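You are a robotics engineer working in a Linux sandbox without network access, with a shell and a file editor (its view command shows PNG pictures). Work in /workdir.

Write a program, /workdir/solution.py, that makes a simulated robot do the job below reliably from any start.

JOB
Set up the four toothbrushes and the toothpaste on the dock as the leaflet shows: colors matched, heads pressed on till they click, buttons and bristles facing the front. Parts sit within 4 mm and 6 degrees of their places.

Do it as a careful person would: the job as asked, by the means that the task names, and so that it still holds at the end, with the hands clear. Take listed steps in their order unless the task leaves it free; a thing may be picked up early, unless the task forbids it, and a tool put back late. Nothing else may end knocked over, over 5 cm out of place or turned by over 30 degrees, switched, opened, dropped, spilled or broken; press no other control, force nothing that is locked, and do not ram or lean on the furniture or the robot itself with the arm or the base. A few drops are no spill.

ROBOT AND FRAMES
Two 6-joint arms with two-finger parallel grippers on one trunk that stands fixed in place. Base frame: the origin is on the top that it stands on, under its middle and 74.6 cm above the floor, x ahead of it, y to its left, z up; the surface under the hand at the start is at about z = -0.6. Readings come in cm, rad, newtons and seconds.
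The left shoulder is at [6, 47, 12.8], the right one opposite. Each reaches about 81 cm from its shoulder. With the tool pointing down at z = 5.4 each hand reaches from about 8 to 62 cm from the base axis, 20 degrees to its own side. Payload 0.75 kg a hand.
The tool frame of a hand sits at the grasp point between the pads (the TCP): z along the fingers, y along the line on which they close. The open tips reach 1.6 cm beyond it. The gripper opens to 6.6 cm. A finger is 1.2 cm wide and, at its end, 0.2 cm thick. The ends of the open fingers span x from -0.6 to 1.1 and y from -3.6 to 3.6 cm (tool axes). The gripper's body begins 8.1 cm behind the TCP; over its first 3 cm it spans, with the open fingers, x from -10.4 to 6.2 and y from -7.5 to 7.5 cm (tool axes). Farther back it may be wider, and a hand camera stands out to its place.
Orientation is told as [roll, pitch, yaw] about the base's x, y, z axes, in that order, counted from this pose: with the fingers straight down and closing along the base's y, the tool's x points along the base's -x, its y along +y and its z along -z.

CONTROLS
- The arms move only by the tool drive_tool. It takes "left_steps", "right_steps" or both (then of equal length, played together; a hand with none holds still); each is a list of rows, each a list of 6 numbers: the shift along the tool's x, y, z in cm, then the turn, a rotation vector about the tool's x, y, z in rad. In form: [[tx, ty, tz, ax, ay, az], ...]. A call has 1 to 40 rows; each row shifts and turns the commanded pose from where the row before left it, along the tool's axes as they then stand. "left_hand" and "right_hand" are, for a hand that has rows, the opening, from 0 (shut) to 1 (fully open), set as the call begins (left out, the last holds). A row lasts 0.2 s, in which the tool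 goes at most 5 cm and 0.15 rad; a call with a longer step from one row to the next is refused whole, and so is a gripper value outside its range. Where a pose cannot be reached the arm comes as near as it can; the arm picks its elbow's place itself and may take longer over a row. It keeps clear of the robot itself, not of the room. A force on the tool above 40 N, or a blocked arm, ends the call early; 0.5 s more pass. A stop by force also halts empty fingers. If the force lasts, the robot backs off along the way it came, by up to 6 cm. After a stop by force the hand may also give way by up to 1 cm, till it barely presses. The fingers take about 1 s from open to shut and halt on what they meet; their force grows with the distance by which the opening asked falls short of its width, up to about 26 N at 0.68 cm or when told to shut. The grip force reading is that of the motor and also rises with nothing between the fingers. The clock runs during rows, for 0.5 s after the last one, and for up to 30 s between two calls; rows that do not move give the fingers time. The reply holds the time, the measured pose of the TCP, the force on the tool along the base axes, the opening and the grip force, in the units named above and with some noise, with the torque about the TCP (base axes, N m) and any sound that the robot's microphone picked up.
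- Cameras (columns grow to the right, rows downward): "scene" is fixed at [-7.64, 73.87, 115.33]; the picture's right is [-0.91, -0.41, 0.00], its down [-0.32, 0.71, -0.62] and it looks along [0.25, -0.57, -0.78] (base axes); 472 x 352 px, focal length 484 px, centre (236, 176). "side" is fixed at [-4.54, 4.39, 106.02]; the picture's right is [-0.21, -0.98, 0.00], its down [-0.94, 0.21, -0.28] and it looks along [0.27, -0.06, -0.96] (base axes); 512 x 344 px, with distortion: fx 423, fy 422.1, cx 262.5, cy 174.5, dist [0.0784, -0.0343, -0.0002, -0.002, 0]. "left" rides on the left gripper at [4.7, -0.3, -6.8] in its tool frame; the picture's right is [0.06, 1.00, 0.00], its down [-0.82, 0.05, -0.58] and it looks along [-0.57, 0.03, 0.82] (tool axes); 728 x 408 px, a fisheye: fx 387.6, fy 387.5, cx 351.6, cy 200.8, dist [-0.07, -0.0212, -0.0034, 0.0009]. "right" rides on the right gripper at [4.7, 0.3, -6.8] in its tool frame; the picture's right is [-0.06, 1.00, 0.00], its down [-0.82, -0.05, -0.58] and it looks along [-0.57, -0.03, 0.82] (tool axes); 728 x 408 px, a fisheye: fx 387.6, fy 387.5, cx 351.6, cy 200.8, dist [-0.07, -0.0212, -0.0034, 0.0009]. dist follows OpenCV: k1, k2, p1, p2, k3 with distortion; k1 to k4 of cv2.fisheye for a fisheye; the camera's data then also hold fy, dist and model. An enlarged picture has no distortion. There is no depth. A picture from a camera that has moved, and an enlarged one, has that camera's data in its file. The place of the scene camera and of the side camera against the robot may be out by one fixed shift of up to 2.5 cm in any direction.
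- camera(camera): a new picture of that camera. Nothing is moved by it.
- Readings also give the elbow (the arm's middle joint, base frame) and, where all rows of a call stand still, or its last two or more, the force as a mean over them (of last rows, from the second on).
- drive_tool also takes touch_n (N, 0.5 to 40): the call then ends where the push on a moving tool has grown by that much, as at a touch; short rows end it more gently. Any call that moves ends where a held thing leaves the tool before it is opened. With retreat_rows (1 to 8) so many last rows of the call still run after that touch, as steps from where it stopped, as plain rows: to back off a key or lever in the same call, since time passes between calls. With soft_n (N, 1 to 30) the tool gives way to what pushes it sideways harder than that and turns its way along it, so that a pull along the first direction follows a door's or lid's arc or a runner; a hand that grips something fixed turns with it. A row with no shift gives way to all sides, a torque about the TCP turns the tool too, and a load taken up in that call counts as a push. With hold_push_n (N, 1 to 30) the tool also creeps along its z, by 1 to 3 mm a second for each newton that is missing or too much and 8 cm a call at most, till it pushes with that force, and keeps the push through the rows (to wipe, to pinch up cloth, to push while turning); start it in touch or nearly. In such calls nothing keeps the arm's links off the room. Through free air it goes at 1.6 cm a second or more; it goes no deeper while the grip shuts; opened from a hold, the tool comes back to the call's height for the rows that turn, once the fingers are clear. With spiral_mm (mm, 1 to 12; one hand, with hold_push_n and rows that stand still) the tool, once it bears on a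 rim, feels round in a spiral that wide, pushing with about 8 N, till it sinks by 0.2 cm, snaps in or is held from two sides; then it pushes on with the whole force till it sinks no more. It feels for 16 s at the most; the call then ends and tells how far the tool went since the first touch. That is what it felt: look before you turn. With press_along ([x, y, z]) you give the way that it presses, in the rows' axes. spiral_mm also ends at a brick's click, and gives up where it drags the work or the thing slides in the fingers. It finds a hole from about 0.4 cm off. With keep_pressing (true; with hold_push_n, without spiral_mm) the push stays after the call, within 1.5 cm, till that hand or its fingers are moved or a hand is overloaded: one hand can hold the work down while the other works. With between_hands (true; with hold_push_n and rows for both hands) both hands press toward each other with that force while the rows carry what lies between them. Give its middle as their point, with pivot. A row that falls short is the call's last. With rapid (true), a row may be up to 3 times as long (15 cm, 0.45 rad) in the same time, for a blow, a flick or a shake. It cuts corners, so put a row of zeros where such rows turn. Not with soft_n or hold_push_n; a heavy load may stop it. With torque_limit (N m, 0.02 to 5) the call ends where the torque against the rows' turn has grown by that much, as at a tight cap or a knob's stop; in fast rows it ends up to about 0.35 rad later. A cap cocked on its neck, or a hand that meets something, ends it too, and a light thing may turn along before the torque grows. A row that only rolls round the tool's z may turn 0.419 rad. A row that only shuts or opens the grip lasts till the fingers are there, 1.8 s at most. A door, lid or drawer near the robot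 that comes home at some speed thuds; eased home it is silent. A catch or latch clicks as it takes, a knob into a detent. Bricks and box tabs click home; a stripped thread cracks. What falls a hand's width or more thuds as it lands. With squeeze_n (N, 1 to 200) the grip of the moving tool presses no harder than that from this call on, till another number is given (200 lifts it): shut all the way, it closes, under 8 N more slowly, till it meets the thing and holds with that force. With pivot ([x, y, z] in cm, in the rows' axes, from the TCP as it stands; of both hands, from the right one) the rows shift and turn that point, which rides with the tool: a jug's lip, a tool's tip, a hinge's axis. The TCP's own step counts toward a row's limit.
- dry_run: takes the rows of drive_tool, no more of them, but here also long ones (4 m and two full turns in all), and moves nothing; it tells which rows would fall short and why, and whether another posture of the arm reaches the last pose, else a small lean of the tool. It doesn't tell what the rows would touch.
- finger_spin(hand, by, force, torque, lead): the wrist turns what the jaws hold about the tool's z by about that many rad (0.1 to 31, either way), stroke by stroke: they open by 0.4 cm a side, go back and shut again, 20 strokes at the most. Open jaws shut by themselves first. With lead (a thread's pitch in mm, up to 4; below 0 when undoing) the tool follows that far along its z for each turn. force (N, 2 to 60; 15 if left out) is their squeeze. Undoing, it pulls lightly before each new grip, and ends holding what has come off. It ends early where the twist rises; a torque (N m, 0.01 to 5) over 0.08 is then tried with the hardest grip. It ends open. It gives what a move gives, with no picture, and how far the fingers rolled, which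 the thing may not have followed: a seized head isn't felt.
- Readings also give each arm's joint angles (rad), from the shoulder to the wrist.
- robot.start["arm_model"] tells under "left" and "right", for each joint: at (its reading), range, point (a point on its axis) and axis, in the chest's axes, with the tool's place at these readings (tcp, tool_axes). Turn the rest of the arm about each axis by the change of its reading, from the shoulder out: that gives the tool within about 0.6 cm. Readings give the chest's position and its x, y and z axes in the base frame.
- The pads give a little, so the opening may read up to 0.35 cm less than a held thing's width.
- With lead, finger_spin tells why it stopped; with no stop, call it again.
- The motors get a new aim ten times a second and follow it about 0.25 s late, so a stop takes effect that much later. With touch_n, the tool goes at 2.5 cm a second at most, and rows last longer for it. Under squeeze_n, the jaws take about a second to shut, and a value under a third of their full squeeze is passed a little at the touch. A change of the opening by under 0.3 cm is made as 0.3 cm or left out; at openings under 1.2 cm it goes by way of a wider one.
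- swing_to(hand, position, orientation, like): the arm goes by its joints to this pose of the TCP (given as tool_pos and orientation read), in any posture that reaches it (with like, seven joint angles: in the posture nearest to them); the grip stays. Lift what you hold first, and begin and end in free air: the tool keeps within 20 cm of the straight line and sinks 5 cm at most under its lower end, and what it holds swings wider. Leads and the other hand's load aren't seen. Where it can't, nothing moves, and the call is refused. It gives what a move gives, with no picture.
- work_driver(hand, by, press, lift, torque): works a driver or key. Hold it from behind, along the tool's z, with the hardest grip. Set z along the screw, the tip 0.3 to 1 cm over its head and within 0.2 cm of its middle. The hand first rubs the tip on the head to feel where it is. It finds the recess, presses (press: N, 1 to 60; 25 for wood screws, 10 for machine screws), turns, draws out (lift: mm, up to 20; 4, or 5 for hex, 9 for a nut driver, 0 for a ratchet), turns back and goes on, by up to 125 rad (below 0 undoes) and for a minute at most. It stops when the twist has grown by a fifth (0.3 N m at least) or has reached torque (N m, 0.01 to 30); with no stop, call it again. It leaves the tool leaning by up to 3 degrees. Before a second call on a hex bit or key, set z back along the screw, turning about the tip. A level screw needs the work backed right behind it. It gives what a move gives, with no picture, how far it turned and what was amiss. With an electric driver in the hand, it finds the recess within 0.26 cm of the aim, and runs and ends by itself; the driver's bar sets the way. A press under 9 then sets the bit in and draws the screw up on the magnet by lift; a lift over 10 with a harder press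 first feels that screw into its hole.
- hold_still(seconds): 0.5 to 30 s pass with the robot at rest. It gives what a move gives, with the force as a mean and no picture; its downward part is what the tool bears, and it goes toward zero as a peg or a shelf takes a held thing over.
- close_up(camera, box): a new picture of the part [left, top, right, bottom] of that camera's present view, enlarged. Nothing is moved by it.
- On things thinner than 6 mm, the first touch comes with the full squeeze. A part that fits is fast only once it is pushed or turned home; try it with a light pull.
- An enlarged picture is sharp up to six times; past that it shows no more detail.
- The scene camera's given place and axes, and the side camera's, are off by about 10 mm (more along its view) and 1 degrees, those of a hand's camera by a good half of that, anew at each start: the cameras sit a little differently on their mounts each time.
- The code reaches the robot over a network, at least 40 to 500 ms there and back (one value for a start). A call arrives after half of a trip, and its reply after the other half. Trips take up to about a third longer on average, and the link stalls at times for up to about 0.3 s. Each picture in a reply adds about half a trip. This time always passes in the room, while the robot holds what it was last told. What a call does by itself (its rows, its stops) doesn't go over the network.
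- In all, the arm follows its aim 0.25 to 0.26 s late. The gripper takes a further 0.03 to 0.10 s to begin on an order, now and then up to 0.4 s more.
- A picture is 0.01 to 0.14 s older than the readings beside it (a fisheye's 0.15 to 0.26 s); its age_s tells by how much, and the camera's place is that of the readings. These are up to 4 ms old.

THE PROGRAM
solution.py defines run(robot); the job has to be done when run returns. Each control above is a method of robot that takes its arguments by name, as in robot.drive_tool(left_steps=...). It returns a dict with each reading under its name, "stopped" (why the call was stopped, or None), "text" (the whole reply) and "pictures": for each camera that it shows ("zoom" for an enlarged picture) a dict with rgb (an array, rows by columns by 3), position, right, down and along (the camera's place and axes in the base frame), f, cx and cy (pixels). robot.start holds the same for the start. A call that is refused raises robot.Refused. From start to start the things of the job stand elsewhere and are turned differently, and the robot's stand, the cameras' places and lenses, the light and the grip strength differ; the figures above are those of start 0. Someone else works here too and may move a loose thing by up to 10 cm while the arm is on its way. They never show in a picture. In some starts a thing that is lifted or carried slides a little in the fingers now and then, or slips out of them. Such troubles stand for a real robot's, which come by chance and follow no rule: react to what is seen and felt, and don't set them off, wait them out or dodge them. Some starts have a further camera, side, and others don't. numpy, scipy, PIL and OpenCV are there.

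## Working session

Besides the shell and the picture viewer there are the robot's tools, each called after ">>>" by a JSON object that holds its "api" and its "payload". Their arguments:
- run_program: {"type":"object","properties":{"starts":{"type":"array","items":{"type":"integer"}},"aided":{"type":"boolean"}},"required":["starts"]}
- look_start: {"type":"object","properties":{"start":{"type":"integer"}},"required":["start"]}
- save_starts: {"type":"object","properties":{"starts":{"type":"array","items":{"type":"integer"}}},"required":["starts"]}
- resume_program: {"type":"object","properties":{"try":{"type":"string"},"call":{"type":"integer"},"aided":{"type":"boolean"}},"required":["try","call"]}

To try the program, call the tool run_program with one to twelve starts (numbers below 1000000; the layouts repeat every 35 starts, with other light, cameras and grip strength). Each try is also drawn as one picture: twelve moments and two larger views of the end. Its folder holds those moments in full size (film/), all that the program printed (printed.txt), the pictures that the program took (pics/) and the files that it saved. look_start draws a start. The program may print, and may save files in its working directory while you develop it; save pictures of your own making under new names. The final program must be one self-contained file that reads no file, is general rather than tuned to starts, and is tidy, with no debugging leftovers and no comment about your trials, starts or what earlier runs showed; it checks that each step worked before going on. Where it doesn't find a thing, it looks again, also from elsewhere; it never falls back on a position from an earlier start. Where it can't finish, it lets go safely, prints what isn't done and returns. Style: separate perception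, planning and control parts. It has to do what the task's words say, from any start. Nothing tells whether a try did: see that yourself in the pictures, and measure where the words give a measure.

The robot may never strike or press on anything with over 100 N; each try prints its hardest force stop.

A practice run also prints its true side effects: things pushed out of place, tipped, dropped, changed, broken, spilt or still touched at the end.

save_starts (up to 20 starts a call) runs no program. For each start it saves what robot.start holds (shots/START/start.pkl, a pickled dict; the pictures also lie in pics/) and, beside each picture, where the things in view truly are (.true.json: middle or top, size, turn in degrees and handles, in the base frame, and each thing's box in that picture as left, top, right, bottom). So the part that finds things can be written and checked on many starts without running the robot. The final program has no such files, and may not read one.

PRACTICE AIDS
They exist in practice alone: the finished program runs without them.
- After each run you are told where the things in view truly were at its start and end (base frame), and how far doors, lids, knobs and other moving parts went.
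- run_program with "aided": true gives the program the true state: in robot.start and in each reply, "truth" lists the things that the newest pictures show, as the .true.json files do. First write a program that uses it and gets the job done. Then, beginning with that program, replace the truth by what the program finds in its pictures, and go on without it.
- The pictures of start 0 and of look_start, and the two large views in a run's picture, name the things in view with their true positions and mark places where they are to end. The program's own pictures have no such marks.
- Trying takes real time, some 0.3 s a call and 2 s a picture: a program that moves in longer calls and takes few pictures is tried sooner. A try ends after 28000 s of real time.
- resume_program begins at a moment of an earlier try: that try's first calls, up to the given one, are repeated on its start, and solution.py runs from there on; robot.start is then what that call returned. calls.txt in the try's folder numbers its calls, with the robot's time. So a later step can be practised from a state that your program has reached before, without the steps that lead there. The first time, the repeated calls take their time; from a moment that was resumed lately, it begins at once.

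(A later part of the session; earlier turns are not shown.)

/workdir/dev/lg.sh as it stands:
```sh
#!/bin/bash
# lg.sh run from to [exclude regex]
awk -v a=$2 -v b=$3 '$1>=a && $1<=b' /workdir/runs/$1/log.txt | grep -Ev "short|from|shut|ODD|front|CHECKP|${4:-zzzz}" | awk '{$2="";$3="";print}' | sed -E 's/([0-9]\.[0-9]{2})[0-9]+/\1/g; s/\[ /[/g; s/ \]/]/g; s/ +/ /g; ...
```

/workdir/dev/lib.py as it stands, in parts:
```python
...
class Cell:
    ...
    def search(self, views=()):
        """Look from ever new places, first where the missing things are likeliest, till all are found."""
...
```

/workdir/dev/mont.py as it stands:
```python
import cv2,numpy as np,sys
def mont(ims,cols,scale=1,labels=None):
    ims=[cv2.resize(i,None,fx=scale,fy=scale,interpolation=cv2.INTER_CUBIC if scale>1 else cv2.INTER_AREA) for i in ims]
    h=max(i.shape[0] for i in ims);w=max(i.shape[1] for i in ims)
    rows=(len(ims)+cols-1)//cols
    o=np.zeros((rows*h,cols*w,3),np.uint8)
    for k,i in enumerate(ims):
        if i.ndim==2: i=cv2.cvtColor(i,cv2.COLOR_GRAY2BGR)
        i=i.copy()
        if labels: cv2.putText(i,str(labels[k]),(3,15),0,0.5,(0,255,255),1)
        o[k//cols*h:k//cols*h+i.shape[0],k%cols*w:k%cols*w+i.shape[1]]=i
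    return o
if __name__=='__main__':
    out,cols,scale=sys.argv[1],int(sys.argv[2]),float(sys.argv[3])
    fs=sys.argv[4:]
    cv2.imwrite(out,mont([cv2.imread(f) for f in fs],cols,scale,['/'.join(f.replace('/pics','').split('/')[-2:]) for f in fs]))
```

```bash
cd /workdir; grep -nE "SETBACK|PICK|PUT|TWIST|DONE" runs/039_start30/log.txt | awk '$2>540' | cut -c1-170; grep FOUND runs/039_start17/log.txt | grep cover; grep "guess cover" runs/039_start17/log.txt | grep " 14\.\| 13\." | head
```

```text
749: 546  805.9    73 PUT pink head True -0.0 hold 2.498  29.738 [ 0.899  0.529  1.333  1.097  0.745 -1.404]
829: 598  887.2    82 TWIST pink head left -4.488 -4.488 rise 0 z 1.677 pitch 59.478 [-1.142  0.347  1.298  0.576  1.469 -1.459]
858: 616  909.7    83 DONE pink head [ 0.069 -0.12   0.11   0.032  0.013  0.005] None
866: 622  919.1    83 PICK green head 3.605 right 1 pitch 67.479 [ 22.155 -16.826   1.906] [0.963 0.063 2.357 0.51  0.446 2.123]
874: 629  932.0    84 PUT green head True 0.0 hold 2.534  29.339 [ 0.786  0.478  1.42   1.142  1.009 -1.474]
906: 649  967.3    86 TWIST green head right 0.627 0.627 rise 0 z 1.542 pitch 59.284 [ 1.062  0.399  1.213 -0.009  0.99  -0.01 ]
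934: 666  994.1    87 DONE green head [-0.034 -0.057  0.178 -0.011  0.02  -0.017] None
942: 672 1001.8    87 PICK orange head 2.533 right 1 pitch 67.341 [ 19.667 -34.594   2.75 ] [ 1.146 -0.178  2.613 -0.487  0.924  2.355]
951: 680 1016.6    88 SETBACK the right arm was stopped: stopped in row 14 (right hand): the force on the tool passed its limit at 41 N (the readings are from after the s
960: 685 1021.1    88 PICK orange head 3.891 right 1 pitch 65.459 [ 19.355 -34.182   2.505] [ 1.194 -0.142  2.601 -0.506  0.941 -0.717]
972: 693 1040.7    88 SETBACK the right arm was stopped: stopped in row 14 (right hand): the force on the tool passed its limit at 40 N (the readings are from after the s
978: 697 1042.2    89 PICK orange head 4.412 right 1 pitch 67.202 [ 19.743 -34.618   2.75 ] [ 1.144 -0.177  2.613 -0.49   0.924  2.355]
990: 705 1060.4    89 SETBACK the right arm was stopped: stopped in row 14 (right hand): the force on the tool passed its limit at 45 N (the readings are from after the s
999: 710 1065.1    90 PICK orange head 3.813 right 1 pitch 65.354 [ 19.388 -34.197   2.504] [ 1.193 -0.141  2.601 -0.508  0.942 -0.717]
1013: 719 1085.3    90 SETBACK the right arm was stopped: stopped in row 1 (right hand): the force on the tool passed its limit at 53 N (the readings are from after the s
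1019: 723 1086.6    91 PICK orange head 5.313 right 1 pitch 67.296 [ 19.72  -34.747   2.75 ] [ 1.148 -0.192  2.628 -0.502  0.911  2.323]
1031: 731 1104.4    91 SETBACK the right arm was stopped: stopped in row 13 (right hand): the force on the tool passed its limit at 54 N (the readings are from after the 
1042: 737 1112.0    92 PICK orange head 3.552 right 1 pitch 67.408 [ 19.716 -34.735   2.75 ] [ 1.146 -0.191  2.626 -0.499  0.912  2.325]
1054: 745 1126.3    92 SETBACK the right arm was stopped: stopped in row 13 (right hand): the force on the tool passed its limit at 54 N (the readings are from after the 
1063: 750 1131.5    93 PICK orange head 3.392 right 1 pitch 67.647 [ 19.73  -34.75    2.749] [ 1.114 -0.156  2.588 -0.447  0.951  2.424]
1075: 758 1145.7    93 SETBACK the right arm was stopped: stopped in row 14 (right hand): the force on the tool passed its limit at 50 N (the readings are from after the 
1084: 763 1150.2    94 PICK orange head 3.267 right 1 pitch 66.916 [ 19.74  -34.756   2.751] [ 1.152 -0.189  2.627 -0.508  0.915  2.333]
1094: 770 1160.8    94 SETBACK the right arm was stopped: stopped in row 8 (right hand): the force on the tool passed its limit at 45 N (the readings are from after the s
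1105: 776 1167.3    95 PICK orange head 2.671 right 1 pitch 65.52 [ 19.362 -34.339   2.505] [ 1.199 -0.159  2.619 -0.523  0.926 -0.75 ]
1117: 784 1186.5    95 SETBACK the right arm was stopped: stopped in row 14 (right hand): the force on the tool passed its limit at 40 N (the readings are from after the 
 354  865.9    95 FOUND clear cover [  7.5 -10.8   4.3] 1 | T [-0.07 -0.17 -0.11] tilt 0
 354  865.9    95 FOUND clear cover [ 42.6 -26.7   4.1] 0 | T [-0.37 -0.26  0.07] tilt 0
 354  865.9    95 FOUND clear cover [ 45.1 -10.7   4.2] 0 | T [-0.17 -0.06  0.04] tilt 0
 354  865.9    95 FOUND clear cover
```

```bash
cd /workdir; awk '$1>=667 && $1<=705' runs/039_start30/log.txt | grep -v "short\|front" | cut -c1-170 | head -36; R=runs/039_start30; python3 dev/mont.py view/m.png 4 0.5 $(ls $R/v06[789]*.jpg | head -12)
```

```text
 669  999.5    87   refit wood tray 0.832 0.732 [ 0.01   0.049 -0.06 ] tilt 0.0 
 670  999.5    87   refit orange head 0.94 1.0 [-0.058 -0.136  0.1  ] tilt 93.0 
 672 1001.8    87   refit orange head 0.918 1.0 [-0.016  0.031  0.019] tilt 92.7 
 672 1001.8    87   from 97.444 -3.275
 672 1001.8    87 PICK orange head 2.533 right 1 pitch 67.341 [ 19.667 -34.594   2.75 ] [ 1.146 -0.178  2.613 -0.487  0.924  2.355]
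 675 1007.4    87   refit orange head 0.925 1.0 [-0.015 -0.07   0.112] tilt 94.3 
 677 1013.1    87 ODD drive_tool ['stops so far: 1, the hardest at 41 N', 'stopped in row 14 (right hand): the force on the tool passed its limit at 41 N (the readings ar
 678 1013.8    87 ODD swing_to ['stops so far: 1, the hardest at 41 N']
 679 1014.6    87 ODD drive_tool ['stops so far: 1, the hardest at 41 N']
 680 1016.6    88 ODD drive_tool ['stops so far: 1, the hardest at 41 N']
 680 1016.6    88 SETBACK the right arm was stopped: stopped in row 14 (right hand): the force on the tool passed its limit at 41 N (the readings are from after the stop)
 681 1019.7    88 ODD drive_tool ['stops so far: 1, the hardest at 41 N']
 682 1021.1    88 ODD drive_tool ['stops so far: 1, the hardest at 41 N']
 683 1021.1    88   refit wood tray 0.839 0.519 [0.08  0.014 0.042] tilt 0.1 
 684 1021.1    88   refit orange head 0.933 1.0 [ 0.068  0.048 -0.068] tilt 93.0 
 685 1021.1    88   refit orange head 0.919 1.0 [-0.003 -0.014 -0.041] tilt 92.5 
 685 1021.1    88   from 115.203 -2.574
 685 1021.1    88 PICK orange head 3.891 right 1 pitch 65.459 [ 19.355 -34.182   2.505] [ 1.194 -0.142  2.601 -0.506  0.941 -0.717]
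 686 1023.1    88 ODD drive_tool ['stops so far: 1, the hardest at 41 N']
 687 1031.5    88 ODD drive_tool ['stops so far: 1, the hardest at 41 N']
 688 1031.5    88   refit orange head 0.885 1.0 [-0.037 -0.07  -0.011] tilt 92.8 
 689 1033.8    88 ODD drive_tool ['stops so far: 1, the hardest at 41 N']
 690 1037.2    88 ODD drive_tool ['stops so far: 2, the hardest at 41 N', 'stopped in row 14 (right hand): the force on the tool passed its limit at 40 N (the readings ar
 691 1038.0    88 ODD swing_to ['stops so far: 2, the hardest at 41 N']
 692 1038.8    88 ODD drive_tool ['stops so far: 2, the hardest at 41 N']
 693 1040.7    88 ODD drive_tool ['stops so far: 2, the hardest at 41 N']
 693 1040.7    88 SETBACK the right arm was stopped: stopped in row 14 (right hand): the force on the tool passed its limit at 40 N (the readings are from after the stop)
 694 1042.2    89 ODD drive_tool ['stops so far: 2, the hardest at 41 N']
 695 1042.2    89   refit wood tray 0.816 0.773 [-0.006 -0.01   0.018] tilt 0.0 
 696 1042.2    89   refit orange head 0.887 1.0 [0.064 0.086 0.037] tilt 93.0 
 697 1042.2    89   refit orange head 0.866 1.0 [ 0.002 -0.001 -0.015] tilt 92.8 
 697 1042.2    89 PICK orange head 4.412 right 1 pitch 67.202 [ 19.743 -34.618   2.75 ] [ 1.144 -0.177  2.613 -0.49   0.924  2.355]
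 698 1044.5    89 ODD drive_tool ['stops so far: 2, the hardest at 41 N']
 699 1051.3    89 ODD drive_tool ['stops so far: 2, the hardest at 41 N']
 700 1051.3    89   refit orange head 0.942 1.0 [-0.029 -0.011  0.083] tilt 94.0 
 701 1053.6    89 ODD drive_tool ['stops so far: 2, the hardest at 41 N']
```

View /workdir/view/m.png

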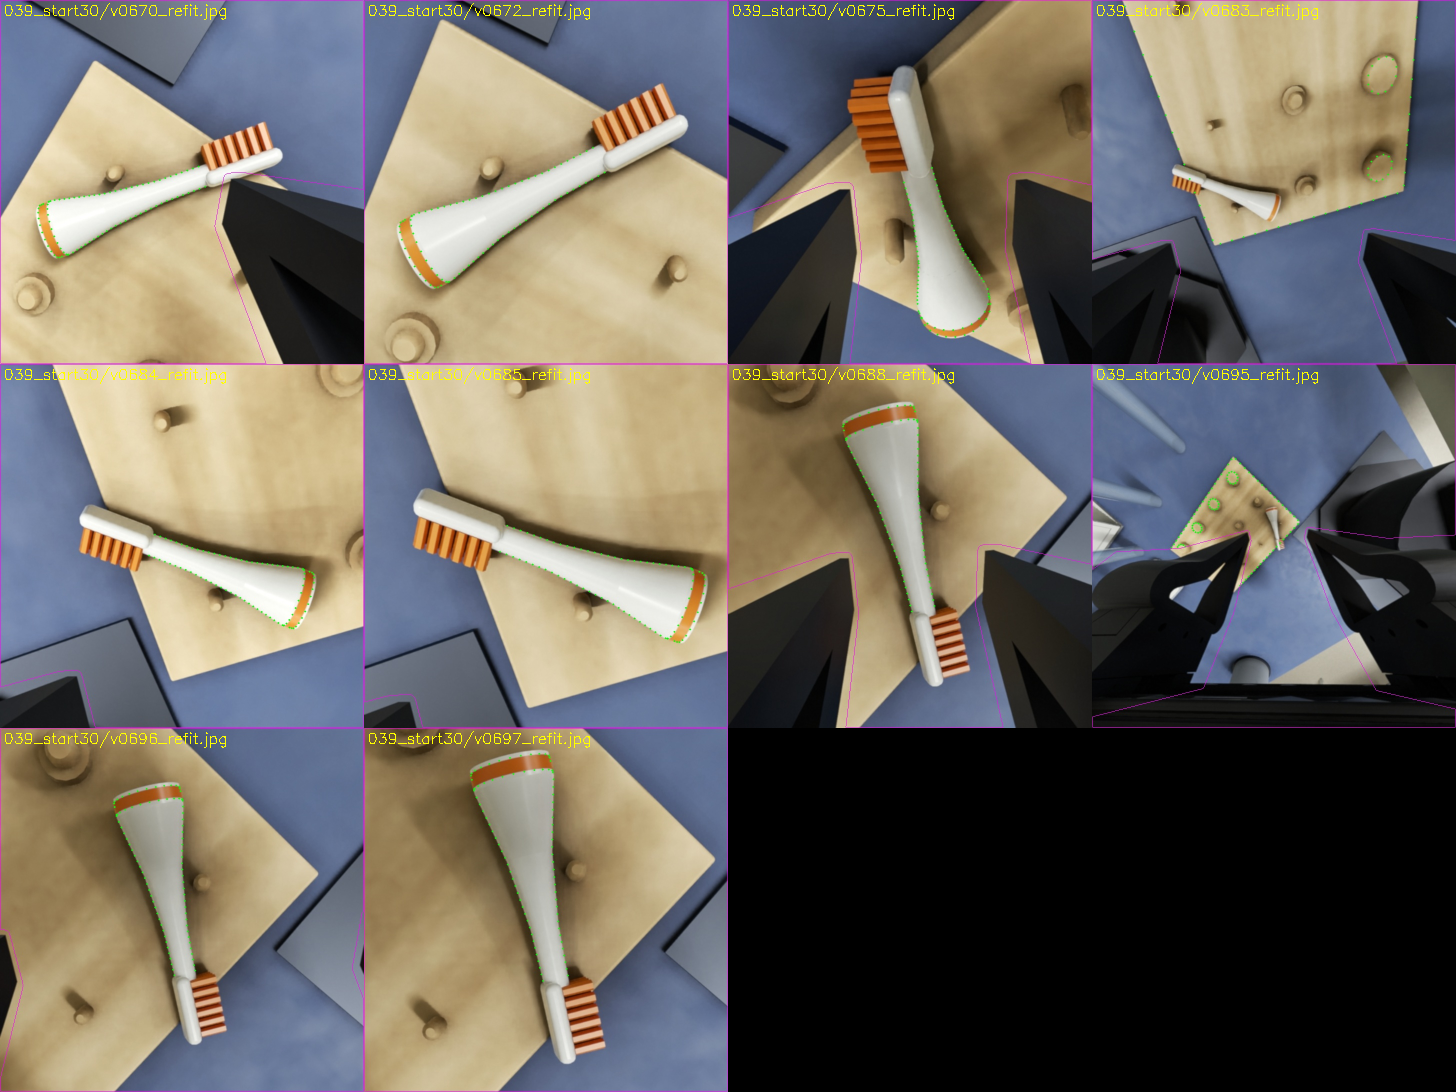

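```bash
cd /workdir; awk '$1>=706 && $1<=713' runs/039_start39/log.txt | grep -v "short" | cut -c1-150; cat src/38*.py; grep -h "skew" runs/03[79]_*/log.txt | awk '$NF<0.5 {printf "%s%s ", $5, ($8=="True"?"":"?")}'; echo; cat src/37*.py | sed -n 22,112p
```

```text
 708 1381.3    84   refit blue handle 0.86 0.204 [-0.018  0.044 -0.022] tilt 0.3 | T [-0.17  0.01 -0.19] tilt 0 dyaw -1.9
 708 1381.3    84   refit blue head 0.912 1.0 [0.076 0.01  0.001] tilt 0.4 | T [-0.16  0.15 -0.08] tilt 1 dyaw -0.2
 710 1385.2    85   refit blue handle 0.869 0.387 [ 0.013 -0.018 -0.045] tilt 0.0 | T [-0.17  0.05 -0.17] tilt 0 dyaw -1.9
 710 1385.2    85   front 0 0 1.241 1.241
 710 1385.2    85   from -27.781 35.753
 710 1385.2    85   fine -0.603 | T [-0.17  0.05 -0.17] tilt 0 dyaw -1.3
 712 1388.1    85   refit blue head 0.916 1.0 [-0.052 -0.008 -0.008] tilt 0.6 | T [-0.15  0.14 -0.07] tilt 1 dyaw -0.2
 712 1388.1    85   front 0 5 0.467 0.422
 712 1388.1    85   from -84.453 39.82
 712 1388.1    85   fine -5.5 | T [-0.15  0.14 -0.07] tilt 1 dyaw -44.7
 712 1388.1    85   skew 45.372 handle 0.313 True True z 0.039
 712 1388.1    85 CHECKPOINT blue head
 712 1388.1    85 DONE blue head [-0.038  0.03   0.039  0.005  0.01   0.792] None
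def front_mask(view, shape, pose):
    """The pixels that show a part's button or bristles."""
    patch, shield = FRONTS[shape]
    mask = view.paint(np.zeros_like(view.free), apply(pose, patch), 1)
    if apply(inverse(pose), view.eye[None])[0, 1] > patch[:, 1].max():
        view.paint(mask, apply(pose, shield), 0)
    return mask & view.free


def front_evidence(view, shape, colour, pose):
    """For each of the TURNS of a part, the area (cm2) that looks like its front, less the area that does not."""
    cue = view.cue(colour)
    odds = np.clip(4 * (cue - 0.6) if shape is HEAD else 4 * (0.4 - cue), -1, 1)
    masks = (front_mask(view, shape, turned) for turned in pose @ TURNS)
    pixel = norm(apply(pose, FRONTS[shape][0]).mean(0) - view.eye) / view.f
    areas = np.array([cv2.mean(odds, mask)[0] * cv2.countNonZero(mask) for mask in masks]) * pixel ** 2
    # Toward a handle's edge, shade and background pass for a button.
    facing = -unit((inverse(pose @ TURNS) @ view.pose)[:, :2, 3])[:, 1]
    return np.where((facing > 0.5) | (shape is HEAD), areas, np.minimum(areas, 0))


def tuft_turn(view, pose):
    """The small turn about its axis that lines a head up with the streaks of its tufts."""
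    rows, columns = np.nonzero(front_mask(view, HEAD, pose))
    grey = cv2.GaussianBlur(view.rgb.astype(np.float32).sum(2), (0, 0), 1)
    slopes = np.stack([cv2.Scharr(grey, -1, 1, 0)[rows, columns], cv2.Scharr(grey, -1, 0, 1)[rows, columns]], 1)
    flat = (np.c_[columns, rows] - view.centre) / view.f
    planes = unit(np.c_[slopes, -(slopes * flat).sum(1)]) @ (view.back @ pose)[:3, :3]
    angles = np.arange(-20, 20, 0.25) * DEG
    askew = planes[:, :2] @ [-np.sin(angles), np.cos(angles)]
    return angles[np.argmax(np.sqrt(norm(slopes)) @ np.exp(-0.5 * (askew / 0.05) ** 2))]


def fine_turn(view, shape, pose, screens):
    """The small turn that brings a part's pose onto its front; None if the view does not serve for that."""
    patch = apply(pose, FRONTS[shape][0])
    x, y, z = unit(view.eye - patch.mean(0)) @ pose[:3, :3]
    LOG('  from', np.arctan2(x, -y) / DEG, np.arcsin(z) / DEG)
    if not view.shows(patch).all() or hidden(view.eye, patch, screens).any():
        return None
    if shape is HEAD:
        angle = tuft_turn(view, pose)
        return angle if z > 0.4 and -0.78 < y < 0.4 and abs(angle) < 16 * DEG else None
    if -y < abs(x) or z > 0.82:
        return None
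    fit = fit_shape([view], HANDLE_WITH_BUTTON, pose, spread(pose, pose, 0.03, [0.003, 0.003, 0.1]), screens)
    return yaw_of(inverse(pose) @ fit.pose)
19.577? -1.083 0.096 1.16 -0.097 6.176 0.231 3.204 3.464 1.289 1.014 -1.233 1.3 -2.571 -0.99 -1.339 0.875 -0.995 -1.221 0.014 2.515 -0.154 1.461 4.184 -0.336 1.89 2.556 1.481 2.057 -0.298 3.364 4.149 0.302 -0.949 0.247 1.716 0.311 -1.912 1.017 -0.952 0.798 45.372 -0.349 -0.243 -1.279 -0.836 0.515 1.581 -0.88 1.358 


def unexplained_grain(view, scene):
    """The view's edges without those of the things that are known."""
    mask = view.free.copy()
    for shape, pose in scene.solids([scene.tray]):
        corners = apply(pose, shape.hull * [1, shape is not LEAFLET, 1])
        if shape not in (TRUNK, ARM_BASE) and (apply(view.back, corners)[:, 2] > 0).any():
            view.paint(mask, corners, 0, 3)
    return view.grain * mask


def guesses(view, scene, shape):
    """Poses, with their covariances, at which the view may show a missing part of the shape."""
    places = scene.ground(grid(*WORK_AREA, 0.33))
    for solid, pose in scene.solids(scene.things):
        places = places[solid.distance(apply(inverse(pose), places), 1) > 0.5]
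    for stances, shifts, turns in stances_of(shape):
        wanted = sum(part.shape is shape for part in scene.missing())
        if wanted:
            for pose in scan_outlines(view, unexplained_grain(view, scene), shape, stances, places, wanted + 2):
                depth = 0.4 * np.r_[unit(apply(inverse(pose), view.eye[None])[0]), 0, 0, 0]
                yield pose, spread(pose, shift((pose @ up(shape.height / 2))[:3, 3]), shifts, turns) + np.outer(depth, depth)


def overlaps(shape, pose, solids):
    """Whether a part in this pose would stand inside one of the solids."""
    points = apply(pose, on_axis(np.linspace(0.2, 0.8, 5) * shape.height))
    return any((other.distance(apply(inverse(place), points), 1) < 0.15).mean() > 0.3 for other, place in solids)


def end_on(shape, pose, eye):
    """Whether a long part is seen so nearly along its axis that any round thing would pass for it."""
    return shape is not RING and abs(unit(apply(inverse(pose), eye[None])[0])[2]) > 0.95


def colour_of(view, shape, pose):
    """The colour that a part wears, or 'clear' if it shows none."""
    eye = apply(inverse(pose), view.eye[None])[0]
    angles = np.arctan2(eye[1], eye[0]) + np.linspace(-0.8, 0.8, 9)
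    points = apply(pose @ turn(2, angles), np.insert(np.linspace(*BANDS[shape], 5), 1, 0, 1)).reshape(-1, 3)
    tint = np.median(view.tints(view.pixels_at(points)), 0)
    if norm(tint) < (0.45 if shape is COVER else 0.15):
        return 'clear'
    return max(COLOURS + ('teal',), key=lambda colour: tint @ unit(np.array(TINTS[colour])))


def fit_again(view, thing, screens, slack, rise=0.12):
    """Fit a thing near where it is known to be; it may be off by `slack` to the sides and by `rise` in height."""
    def fit_from(pose, pivot, more, turns):
        return fit_shape([view], thing.shape, pose, spread(pose, shift(pivot), [slack, slack, rise + more], turns), screens)

    if tilt_of(thing.pose) > 20 * DEG:
        return fit_from(thing.pose, thing.middle, 0.08, 0.05)
    foot = thing.pose[:3, 3]
    erect = shift(foot) @ turn(2, yaw_of(thing.pose))
    if thing.support is None:
        # The tray looks nearly the same both ways round.
        fits = [fit_from(pose, foot, 0, [0.003, 0.003, slack / 15]) for pose in erect @ standing(1 + (thing.shape is TRAY))]
        return fits[-1] if fits[-1].score > fits[0].score + 0.02 else fits[0]
    fit = fit_from(erect, foot, 0, [0.03 if thing.shape is RING else 0.012] * 2 + [1e-4])
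    leaning = fit if fit.score > 0.8 else fit_from(thing.pose, foot, 0.28, [0.08, 0.08, 1e-4])
    return leaning if leaning.score > fit.score + 0.1 else fit


def fit_in_hand(view, shape, tool, in_hand, screens):
    """Fit a held part where it was in the hand; only a clearly better fit shows that it has slid or swung."""
    pinch = tool @ shift(PINCH)

    def fit_from(slide, swing, slack):
        pose = pinch @ turn(1, swing) @ shift(-PINCH) @ in_hand @ up(slide)
        return fit_shape([view], shape, pose, spread(pose, pinch, [slack, 0.05, slack], [0.02, 0.3 * slack, 0.02]), screens)

    def merit(fit):
        pinched = shape.distance(apply(inverse(fit.pose) @ tool, PINCH[None]), 1)[0] < 0.6
        return fit.score * (pinched and fit.shown > 0.6 * unmoved.shown)

    unmoved = fit_from(0, 0, 0.12)
    if unmoved.score > 0.75:
        return unmoved
    moved = max((fit_from(slide * shape.height, swing, 0.35) for slide in (0.07, 0, -0.07, -0.14, -0.21)
                 for swing in (-0.5, -0.25, 0, 0.25, 0.5)), key=merit)
    return moved if merit(moved) > max(unmoved.score + 0.12, 0.58) else unmoved


def fit_on_seat(view, part, screens):
    """Fit a part on its seat, where it may have stuck on its way down."""
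    poses = part.goal @ shift(on_axis([0, 0.5, 1, 1.5]))
    fits = [fit_shape([view], part.shape, pose, spread(pose, pose, [0.1, 0.1, 0.25], [0.015, 0.015, 1e-4]), screens)
            for pose in poses]
    return max(fits, key=lambda fit: fit.score)
```

```bash
cd /workdir; cat > dev/skews.py <<'E'
import sys,glob,re
for f in sorted(glob.glob('/workdir/runs/%s_*/log.txt'%sys.argv[1])):
    L=open(f).read().split('\n');fine=[];frm=''
    for l in L:
        if ' from ' in l: frm=' '.join('%.0f'%float(x) for x in l.split()[-2:]) if len(l.split())==6 else frm
        if ' fine ' in l: m=re.search(r'dyaw (\S+)',l);fine.append(float(m[1]) if m else None)
        m=re.search(r'skew (\S+) handle (\S+) True True z (\S+)',l)
        if m and float(m[3])<.5 and None not in fine[-2:]: print('%s %.1f/%.1f (%s)'%(f.split('/')[3][9:],float(m[1]),float(m[1])+fine[-1]-fine[-2],frm),end='; ')
E
python3 dev/skews.py '03[579]'; echo; for r in 42 36; do grep -n "SETBACK" runs/039_start$r/log.txt | cut -c1-90; done; dev/lg.sh 039_start36 700 760 | grep -A9 -B9 -m1 "did not"
```

```text
12 -1.1/0.0 (18 39); 15 -10.4/4.0 (-14 22); 28 1.7/0.9 (-24 40); 31 1.2/-0.3 (-27 50); 0 -1.1/-2.0 (8 60); 1 -0.1/-1.0 (-44 50); 2 3.2/2.0 (-50 51); 2 3.5/3.0 (-35 54); 4 -1.0/-2.0 (-44 55); 4 -1.3/-0.0 (-27 41); 6 0.9/-0.0 (22 48); 6 -1.0/-1.0 (19 49); 7 2.5/1.9 (34 47); 13 4.2/3.0 (29 51); 13 -0.3/1.0 (19 41); 29 1.5/2.1 (25 50); 29 3.4/1.0 (9 43); 30 4.1/3.0 (9 57); 30 0.3/0.0 (5 47); 36 0.2/-1.0 (-18 41); 36 1.7/0.0 (10 43); 39 1.0/1.5 (-33 30); 39 0.8/-1.0 (-29 48); 39 45.4/2.0 (-84 40); 42 -0.3/-0.0 (-40 50); 42 -0.2/-1.0 (-1 48); 9 0.5/-1.0 (-28 54); 9 1.6/1.0 (1 57); 
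176: 171  332.7    40 SETBACK the right arm was stopped: stopped in row 5 (right hand): th
542: 425  754.8    66 SETBACK the blue ring does not go on
785: 593 1027.6    94 SETBACK the blue head does not go on
1478:1066 1898.2   145 SETBACK the clear cover did not go home
1500:1081 1921.4   148 SETBACK the clear cover did not go home
1519:1094 1941.3   150 SETBACK the clear cover did not go home
1004: 709 1064.7    84 SETBACK the clear cover did not go home
1023: 722 1084.1    85 SETBACK the clear cover did not go home
1054: 743 1110.9    87 SETBACK the clear cover did not go home
702 over [.01 -.08 .11] 0
704 hold .76 .78 2.43 [-.00 .00 -.00 -. -.00 .] | T [-.24 -.16 .08] tilt 2
704 seat .80 .35 [-.06 -.01 .00] tilt .1 eye [-7.37 -2.05 4.77]
704 over [-.14 .04 .24] 0
706 hold .75 .78 2.43 [.00 -.00 -.00 . .00 -.] | T [-.28 -.16 .1] tilt 2
706 seat .82 .33 [.02 .02 .01] tilt .1 eye [-7.27 -2.02 4.95]
706 over [-.13 .08 .07] 0
708 hold .8 .78 2.43 [. -.00 -.00 . . -.] | T [-.25 -.14 .13] tilt 2
708 down 1.15 [.11 -.16 1.79] tilt .3 [1.2, 6.9, 3.2]
709 SETBACK the clear cover did not go home
709 PUT clear cover True 20.0 hold 2.60 25.77 [1.39 .65 1.16 -1.16 1.02 1.54]
711 hold .73 .76 2.43 [-.00 -.00 .00 .00 .01 -.00] | T [-.26 -.19 .] tilt 0
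711 seat .91 .48 [-.09 -.01 .07] tilt .1 eye [-16.46 -14.54 9.87]
713 hold .81 .78 2.43 [.01 -.00 -.03 . -.00 -.] | T [-.27 -.18 .12] tilt 3
715 hold .78 .78 2.43 [-.00 .00 .03 -.00 -.01 .00] | T [-.27 -.17 .1] tilt 3
715 seat .0 .0 [. . .] tilt .1 eye [-7.59 -1.93 10.55]
715 over [-.07 -.03 -.25] [-.2 -.01 -.]
717 hold .77 .78 2.43 [. -.00 -.01 . .00 -.] | T [-.26 -.21 .09] tilt 3
717 seat .0 .0 [. . .] tilt .1 eye [-7.69 -1.99 10.25]
```

```bash
cd /workdir; for h in "6.95" "2.75" "1.15"; do echo "== $h"; grep -H "down $h" runs/039_*/log.txt | sed -E 's/runs.039_start//; s/.log.txt: */ /' | awk '{$3="";$4="";$5="";$6="";print}' | sed -E 's/\[ */[/; s/ +/ /g; s/([0-9]\.[0-9]{2})[0-9]+/\1/g; s/\] tilt/] t/; s/ \[[^]]*\]$//' | tr '\n' ';'; echo; done; dev/lg.sh 039_start36 686 709 "hold|seat"
```

```text
== 6.95
13 920 [0.01 -0.02 7.01] t 0.4;13 971 [-0.05 -0.20 6.87] t 0.1;13 1016 [-0.08 -0.12 6.95 ] t 0.4;13 1052 [-0.20 -0.16 6.93 ] t 0.1;13 1094 [-0.1 -0.18 6.93 ] t 0.3;29 882 [0.04 -0.08 6.91] t 0.2;29 943 [-0.04 -0.00 7.26] t 2.0;29 947 [-0.05 -0.28 7.00] t 0.0;29 998 [-0.16 -0.20 6.85] t 0.6;29 1043 [-0.10 -0.14 7.09] t 0.1;29 1084 [-0.18 -0.16 7. ] t 0.3;29 1106 [-0.18 0.08 6.65] t 0.4;36 651 [-0.16 0.02 6.89] t 1.4;36 691 [-0.10 -0.02 7.17] t 0.7;36 695 [-0.04 0.07 7.00] t 0.6;36 719 [-0.21 0.00 7.09] t 1.5;36 732 [-0.21 0.12 7.21] t 1.0;36 736 [-0.07 0.11 7.22] t 0.5;36 740 [-0.32 -0.09 7.04] t 0.3;36 774 [0.03 0.00 7.07 ] t 0.1;36 808 [-0.19 -0.02 7.06] t 0.5;36 851 [-0.23 0.05 6.99] t 0.2;39 748 [0.15 -0.10 6.91] t 1.0;39 788 [0.17 0.04 6.81] t 0.4;39 831 [0.19 -0.16 6.98] t 0.1;39 869 [0.15 -0.03 6.98] t 0.1;39 909 [0.13 -0.06 6.87] t 0.7;42 942 [-0.10 0.03 7.07] t 2.5;42 988 [-0.19 0.03 6.97] t 2.1;42 1063 [-0.17 0.08 7.11] t 0.4;42 1078 [-0.06 -0.13 6.76 ]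 t 1.2;42 1091 [-0.31 0.05 6.86] t 0.1;42 1123 [-0.14 0.01 6.86] t 0.2;42 1161 [-0.09 -0.04 7.03] t 0.1;42 1209 [-0.24 -0.20 6.77] t 0.4;42 1247 [-0.21 -0.08 7.00] t 0.5;42 1288 [-0.09 -0.02 6.99] t 0.4;9 946 [-0.23 0.16 6.96] t 0.5;9 1000 [-0.22 0.05 6.91 ] t 0.0;9 1044 [-0.08 0.01 6.94 ] t 0.1;9 1084 [-0.15 0.02 6.88] t 0.2;9 1126 [-0.16 -0.12 6.94] t 0.1;
== 2.75
13 922 [-0.12 0.05 2.80] t 0.4;13 973 [-0.02 -0.46 2.77 ] t 0.5;13 1018 [-0.15 0.05 2.61] t 0.4;13 1054 [-0.28 -0.37 2.83] t 0.4;13 1096 [-0.09 -0.36 2.80] t 0.4;29 884 [0.04 0.11 2.83] t 0.9;29 949 [-0.16 -0.11 2.72] t 0.1;29 1000 [-0.12 -0.35 2.83 ] t 0.8;29 1045 [-0.24 0.11 2.66] t 0.6;29 1086 [-0.28 -0.33 2.58] t 0.3;29 1108 [-0.27 -0.18 2.74] t 0.3;36 653 [-0.34 -0.04 2.78 ] t 1.8;36 697 [-0.13 0.09 2.71] t 0.1;36 721 [-0.37 -0.15 3.55] t 1.9;36 742 [-0.38 -0.23 3.58] t 1.3;36 776 [-0.05 0.10 2.74] t 0.2;36 810 [-0.34 -0.16 2.68] t 0.4;36 853 [-0.42 -0.07 2.88] t 0.9;39 750 [0.01 -0.05 3.05] t 1.0;39 790 [0.17 0.14 2.85] t 0.4;39 833 [0.07 -0.36 2.75] t 0.5;39 871 [0.08 -0.27 2.77] t 0.4;39 911 [-0.00 -0.16 2.69] t 0.3;42 944 [-0.31 0.24 2.77] t 1.3;42 990 [-0.32 0.32 2.96] t 1.3;42 1065 [-0.39 0.02 3.70] t 1.0;42 1080 [-0.21 -0.08 3.56] t 0.2;42 1093 [-0.45 0.00 3.73] t 0.7;42 1125 [-0.29 -0.04 2.91] t 2.0;42 1163 [-0.26 -0.07 2.95] t 0.3;42 1211 [-0.30 -0.14 2.85] t 0.5;42 1249 [-0.33 -0.17 2.80] t 0.6;42 1290 [-0.14 -0.12 2.78] t 0.4;9 948 [-0.35 0.19 2.85] t 0.3;9 1002 [-0.24 0.09 2.80] t 0.1;9 1046 [-0.15 -0.16 2.77] t 0.5;9 1086 [-0.09 0.08 2.83] t 0.2;9 1128 [-0.19 -0.25 2.77] t 0.2;
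== 1.15
13 931 [0.00 0.07 1.01] t 0.1;13 982 [0.07 -0.01 0.88] t 1.0;13 1025 [-0.02 0.01 0.96] t 0.3;13 1063 [0.03 -0.11 1.10] t 0.6;13 1103 [0.01 -0.04 1.22] t 0.6;29 891 [-0.03 0.03 1.48] t 0.6;29 960 [-0.11 0.19 1.11] t 1.2;29 1009 [-0.02 -0.15 0.85] t 1.1;29 1052 [-0.08 0.06 0.99] t 2.2;29 1119 [0.14 -0.07 1.24] t 1.1;36 658 [-0.03 0.12 1.11] t 0.6;36 708 [0.11 -0.16 1.79] t 0.3;36 781 [-0.07 0.06 0.95] t 0.2;36 817 [-0.02 0.05 1.02] t 0.6;36 860 [-0.01 -0.00 1.01] t 1.0;39 759 [-0.07 0.09 1.43] t 1.4;39 799 [-0.09 0.02 1.17] t 0.5;39 840 [0.02 0.00 1.09] t 0.3;39 880 [-0.02 -0.04 1.00] t 0.1;39 920 [-0.06 -0.01 1.17] t 0.3;42 953 [-0.03 0.12 1.00] t 1.2;42 999 [-0.03 0.11 0.72 ] t 1.4;42 1132 [-0.04 0.04 1.31] t 3.3;42 1172 [-0.02 -0.11 1.20] t 1.1;42 1218 [0.03 -0.15 1.02] t 0.8;42 1256 [0.04 -0.00 1.04] t 2.1;42 1297 [0.04 -0.03 1.02] t 0.6;9 955 [-0.05 -0.10 1.39] t 0.8;9 1011 [0.10 0.03 1.26] t 0.8;9 1053 [-0.01 -0.10 0.88] t 0.4;9 1095 [0.11 -0.11 1.46] t 1.1;9 1135 [0. -0.17 1.29] t 1.6;
687 over [.09 -.06 -.26] [-.15 -.01 -.]
689 over [.01 .1 .28] [-.15 -.01 -.]
691 down 6.95 [-.10 -.02 7.17] tilt .7 [3.0, 20.4, 2.8]
693 over [.02 .00 -.01] [-.04 .01 -.]
695 down 6.95 [-.04 .07 7.00] tilt .6 [.9, 2.2, 5.5]
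697 down 2.75 [-.13 .09 2.71] tilt .1 [-1.3, -4.5, 2.4]
698 over [.23 -.17 -.05] 0
700 over [.22 -.08 .45] 0
702 over [.01 -.08 .11] 0
704 over [-.14 .04 .24] 0
706 over [-.13 .08 .07] 0
708 down 1.15 [.11 -.16 1.79] tilt .3 [1.2, 6.9, 3.2]
709 SETBACK the clear cover did not go home
```

```bash
cd /workdir; grep -H "SETBACK" runs/039_start{42,29,13,9,39,30}/log.txt | grep -v "cover\|force" | sed -E 's/runs.039_start//; s/.log.txt: */ /' | cut -c1-80; dev/lg.sh 039_start42 385 445 "hold|seat"
```

```text
42 171  332.7    40 SETBACK the right arm was stopped: stopped in row 5 (right h
42 425  754.8    66 SETBACK the blue ring does not go on
42 593 1027.6    94 SETBACK the blue head does not go on
29 396  902.1    77 SETBACK the blue ring does not go on
29 484 1068.4    94 SETBACK the pink ring does not go on
29 580 1248.9   109 SETBACK something is in the way of the fingers
13 455 1000.3    78 SETBACK the orange ring does not go on
13 566 1232.2    89 SETBACK the right arm was stopped: stopped in row 4 (right h
13 709 1541.5   104 SETBACK the green head does not go on
9 309  813.7    76 SETBACK the orange handle did not go home
9 510 1177.6   101 SETBACK the pink ring does not go on
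9 654 1435.1   118 SETBACK the blue head does not go on
39 215  439.8    39 SETBACK the pink handle does not go on
30 179  260.5    31 SETBACK the orange handle does not go on
30 363  538.1    52 SETBACK the blue ring does not go on
386 down .19 [-.03 -.02 .48] tilt .1 [14.5, 23.6, 2.0]
388 over [.07 -.07 .24] [.06 .10 .]
390 over [.06 -.06 -.01] [.06 .10 .]
392 over [.07 -.09 .02] [.06 .10 .]
394 over [-.09 .18 -.03] [.06 .10 .]
396 over [-.15 .03 -.54] [.06 .10 .]
398 down .19 [.23 .13 .69] tilt .8 [13.0, 20.0, 4.9]
400 over [.01 .04 .15] [-.06 -.10 .]
402 down .19 [-.04 -.13 .70] tilt .6 [14.7, 23.5, 3.9]
404 over [-.14 .07 -.18] [.12 .20 .]
406 over [-.17 .00 .39] [.12 .20 .]
408 over [-.01 .14 -.00] [.12 .20 .]
410 over [.03 -.00 -.67] [.12 .20 .]
412 down .19 [.15 .29 .68] tilt .6 [14.3, 22.0, 6.0]
414 over [-.01 .07 .08] [-.12 -.20 .]
416 over [-.11 . -.60] [-.12 -.20 .]
418 over [-.04 .13 .40] [-.12 -.20 .]
420 over [-.08 -.00 -.77] [-.12 -.20 .]
422 over [-.02 .08 .40] [-.12 -.20 .]
424 down .19 [-.12 -.24 .67] tilt 1.5 [12.4, 19.9, 5.0]
425 SETBACK the blue ring does not go on
431 over [-.01 -.06 .28] [-.07 .09 .]
433 over [.01 .02 -.09] [-.07 .09 .]
435 down .19 [-.08 .12 .65] tilt .3 [13.9, 24.1, 2.8]
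437 over [-.06 .10 -.03] [.04 .03 .]
439 over [-.17 -.01 -.33] [.04 .03 .]
441 over [.00 .05 .34] [.04 .03 .]
443 down .19 [.00 -.02 .62] tilt .5 [15.0, 24.7, 2.8]
445 over [-.09 .03 .08] [-.08 -.12 .]
```

```bash
cd /workdir; cat > dev/gates.py <<'E'
"""tries at the gate for each put"""
import sys,glob,re,numpy as np
for f in sorted(glob.glob('/workdir/runs/%s_*/log.txt'%sys.argv[1])):
    cur=None;out=[]
    for l in open(f):
        if ' PUT ' in l:
            cur=None
            if sys.argv[2] in l and 'True' in l:
                q=l[l.index('[')+1:l.index(']')].split();cur=[f.split('/')[3][9:]+'/'+l.split()[0],'p%.0f'%float(l[:l.index('[')].split()[-1]),'q2=%.1f'%float(q[2])];out.append(cur)
        m=re.search(r'down (\S+) \[(.*?)\]',l)
        if m and cur and m[1]==sys.argv[3]: cur.append('(%d,%d,%d)'%tuple(round(100*float(x)) for x in m[2].split()))
    print(' | '.join(' '.join(c) for c in out))
E
python3 dev/gates.py 039 ring 0.19; echo; python3 dev/gates.py 039 head 1.71;
```

```text
13/322 p60 q2=1.0 (2,-6,40) | 13/348 p60 q2=1.2 (1,-2,41) (-2,8,30) | 13/384 p60 q2=1.3 (-4,-2,41) | 13/412 p60 q2=1.4 (4,0,41) (0,48,76) (3,10,71) (-7,44,72) (11,6,74) | 13/455 p60 q2=1.4 (-5,14,46) (-6,5,40)

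29/345 p60 q2=1.2 (-8,3,44) (0,21,67) (6,17,70) (-21,34,70) (1,1,69) | 29/396 p61 q2=1.2 (-4,9,39) | 29/427 p60 q2=1.4 (12,11,65) (-6,27,73) (6,5,68) (-11,55,72) (9,-7,71) | 29/484 p60 q2=1.4 (2,11,18) | 29/511 p60 q2=1.4 (7,-6,39) | 29/544 p60 q2=1.4 (-2,-10,26)
30/312 p46 q2=0.9 (2,15,46) (13,18,64) (-11,-4,70) (16,31,72) (-2,-10,68) | 30/363 p46 q2=0.8 (6,13,23) | 30/389 p60 q2=0.9 (3,-2,1) | 30/417 p60 q2=1.2 (3,-8,4) | 30/441 p60 q2=1.4 (8,-7,24)
36/244 p45 q2=0.9 (0,4,48) (11,27,68) (-7,-8,28) | 36/294 p60 q2=0.9 (5,5,32) | 36/318 p60 q2=1.3 (-4,-6,28) | 36/343 p60 q2=1.4 (-4,-2,25)
39/319 p60 q2=1.2 (-3,1,23) | 39/345 p60 q2=1.5 (5,5,28) | 39/371 p60 q2=1.5 (0,-5,29) | 39/395 p60 q2=1.8 (-2,4,6)
42/372 p45 q2=0.8 (-3,-2,48) (23,13,69) (-4,-14,71) (16,29,69) (-12,-25,68) | 42/425 p45 q2=0.8 (-8,13,66) (0,-2,62) (-1,1,3) | 42/471 p60 q2=0.9 (-2,-1,29) | 42/497 p60 q2=1.3 (-4,3,14) | 42/521 p75 q2=1.3 (-3,2,14)
9/433 p27 q2=0.9 (10,-10,18) | 9/465 p45 q2=1.1 (-1,-12,44) (1,5,43) (-2,-4,74) (-1,37,73) (12,0,70) | 9/510 p45 q2=1.1 (-2,0,72) (11,35,74) (2,-10,36) | 9/556 p60 q2=1.2 (2,-1,26) | 9/582 p60 q2=1.4 (-1,0,30)

13/490 p59 q2=1.1 (-1,6,161) | 13/585 p17 q2=2.0 (2,24,214) (2,25,221) (0,-8,180) | 13/666 p21 q2=0.9 (-7,14,217) (-26,19,220) (8,8,218) (-26,10,220) (18,-2,217) | 13/709 p18 q2=0.9 (-19,3,221) (-24,13,220) (-10,1,218) (-16,22,221) (9,-19,187) | 13/809 p59 q2=1.2 (-2,-4,174)

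29/593 p60 q2=1.1 (3,3,170) | 29/648 p31 q2=1.0 (-5,5,175) | 29/717 p29 q2=1.1 (3,7,170) | 29/806 p60 q2=1.9 (9,-3,214) (-12,-8,170)
30/468 p22 q2=0.9 (3,2,183) | 30/546 p30 q2=1.3 (9,10,226) (7,28,227) (-2,8,238) (5,39,242) (11,-25,175) | 30/629 p29 q2=1.4 (-2,1,168)
36/370 p20 q2=0.8 (3,4,186) | 36/438 p44 q2=1.2 (-3,-2,168) | 36/495 p9 q2=1.7 (-8,5,210) (0,14,170) | 36/567 p27 q2=1.1 (4,2,204) (-11,2,187)
39/426 p22 q2=1.0 (-5,-4,180) | 39/521 p59 q2=0.9 (0,1,171) | 39/596 p8 q2=1.4 (4,3,176) | 39/658 p74 q2=1.7 (2,1,195) (16,28,199) (4,-3,179)
42/552 p22 q2=1.2 (-7,6,213) (-1,15,216) (1,-10,217) (15,26,216) (-5,-23,245) | 42/593 p17 q2=1.0 (-5,2,192) | 42/710 p21 q2=1.5 (2,0,213) (9,18,212) (-3,-10,166) | 42/778 p60 q2=1.0 (-10,0,174) | 42/831 p45 q2=1.0 (3,-3,159)
9/607 p20 q2=0.9 (-3,14,212) (8,25,216) (5,-17,205) (5,22,219) (10,-17,212) | 9/654 p18 q2=0.7 (-14,0,207) (-8,17,215) (5,-24,161) | 9/749 p22 q2=0.8 (-1,-12,176) | 9/800 p60 q2=0.9 (-5,5,181) | 9/852 p59 q2=1.2 (8,5,194) (6,15,182)
```

```bash
cd /workdir; python3 dev/gates.py 039 handle 2.36; dev/lg.sh 039_start9 303 311; dev/lg.sh 039_start29 574 581;  dev/lg.sh 039_start29 1084 1100 | grep -B8 SETB
```

```text
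13/156 p52 q2=1.8 (10,-2,242) | 13/192 p52 q2=2.1 (-5,3,229) | 13/235 p52 q2=2.2 (2,1,229) | 13/268 p53 q2=2.4 (-2,4,240) | 13/1189 p25 q2=2.1 (3,2,236)

29/202 p52 q2=2.3 (-6,3,241) | 29/239 p78 q2=1.4 (-1,-5,240) | 29/275 p52 q2=2.0 (-2,2,231) | 29/310 p78 q2=1.6 (4,-9,248)
30/124 p52 q2=1.5 (4,12,272) (4,-13,266) (1,5,267) (4,-20,278) (2,19,280) | 30/179 p51 q2=1.5 (4,-5,270) (0,-3,242) | 30/221 p52 q2=1.6 (-2,0,234) | 30/250 p52 q2=1.3 (6,-9,249) | 30/284 p52 q2=1.8 (-6,2,228)
36/127 p78 q2=1.0 (-1,-6,229) | 36/156 p52 q2=1.9 (2,-2,233) | 36/186 p53 q2=1.5 (-3,1,242) | 36/218 p53 q2=2.1 (4,-1,244)
39/129 p65 q2=0.9 (1,1,240) | 39/166 p52 q2=1.6 (-2,-11,262) (10,-16,269) (2,3,262) (19,-19,280) (-2,-3,261) | 39/215 p51 q2=1.6 (7,-10,237) | 39/252 p52 q2=1.4 (-2,-1,235) | 39/284 p52 q2=1.4 (7,-1,253) | 39/989 p25 q2=2.1 (-2,4,241)
42/169 p53 q2=1.6 | 42/192 p65 q2=1.0 (1,0,240) | 42/240 p52 q2=1.4 (10,3,300) (2,-16,267) (7,6,268) (4,-22,273) (5,-4,253) | 42/310 p53 q2=1.3 (3,0,239) | 42/343 p53 q2=1.5 (-2,2,241)
9/290 p78 q2=1.3 (0,0,249) | 9/309 p79 q2=1.3 (-1,-3,242) | 9/340 p52 q2=1.9 (5,-7,238) | 9/373 p78 q2=1.8 (5,0,243) | 9/405 p52 q2=2.0 (5,0,230)
304 hold .77 .85 2.7 [-.00 . -.00 . -. -.] | T [-.05 -.02 -.17] tilt 1 dyaw -.9
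304 seat .70 .17 [.01 -.00 -.00] tilt .2 eye [-3.12 5.06 20.14]
304 over [.10 -.13 .54] [. . .]
306 hold .78 .80 2.7 [.01 .00 -.00 .00 -.01 -.] | T [-.08 .02 -.13] tilt 0 dyaw -.9
306 down 2.36 [-.00 .00 2.49] tilt .2 [4.0, -7.6, 3.0]
308 hold .82 .77 2.7 [.00 -.00 . .00 -.00 -.] | T [-.07 -.03 -.22] tilt 0 dyaw -.2
308 down .05 [.00 -.01 .48] tilt .3 [.3, -.6, 4.2]
309 SETBACK the orange handle did not go home
309 PUT orange handle True .0 hold 10.50 78.81 [-1.10 .46 1.29 .08 1.19 -.08]
311 hold .81 .85 2.7 [.00 -.00 .00 .00 -.00 -.] | T [-.02 .08 -.13] tilt 3 dyaw -1.0
311 seat .85 .25 [-.01 .00 -.01] tilt .1 eye [-8.19 4.00 22.19]
574 refit blue head .93 .94 [-.02 .02 -.00] tilt 95.5 | T [.04 .06 -.35] tilt 98
574 PICK blue head 9.50 right 5 pitch 71.55 [27.81 -22.87 2.73] [.85 -.01 2.39 -.04 .44 -.52]
577 refit blue head .93 .98 [.05 -.00 .07] tilt 96.8 | T [.02 .04 -.34] tilt 98
580 SETBACK something is in the way of the fingers
1086 hold .75 .70 2.44 [-.00 -.00 .00 .00 . -.00] | T [-.01 -.17 -.15] tilt 1
1086 down 2.75 [-.28 -.33 2.58] tilt .3 [8.0, 15.9, 3.1]
1087 hold .75 .70 2.44 [-. . . . -. -.] | T [-.01 -.17 -.15] tilt 1
1087 seat .76 .58 [-.11 .01 .01] tilt .5 eye [1.04 -7.98 10.40]
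1087 over [.19 .38 .12] 0
1089 hold .76 .69 2.44 [.00 .00 -.00 . -.00 -.] | T [-.03 -.17 -.1] tilt 2
1089 seat .95 .29 [.08 .02 -.00] tilt .5 eye [1.20 -7.75 11.43]
1089 over [.10 .03 -1.02] 0
1090 SETBACK the clear cover has slid in the fingers
```

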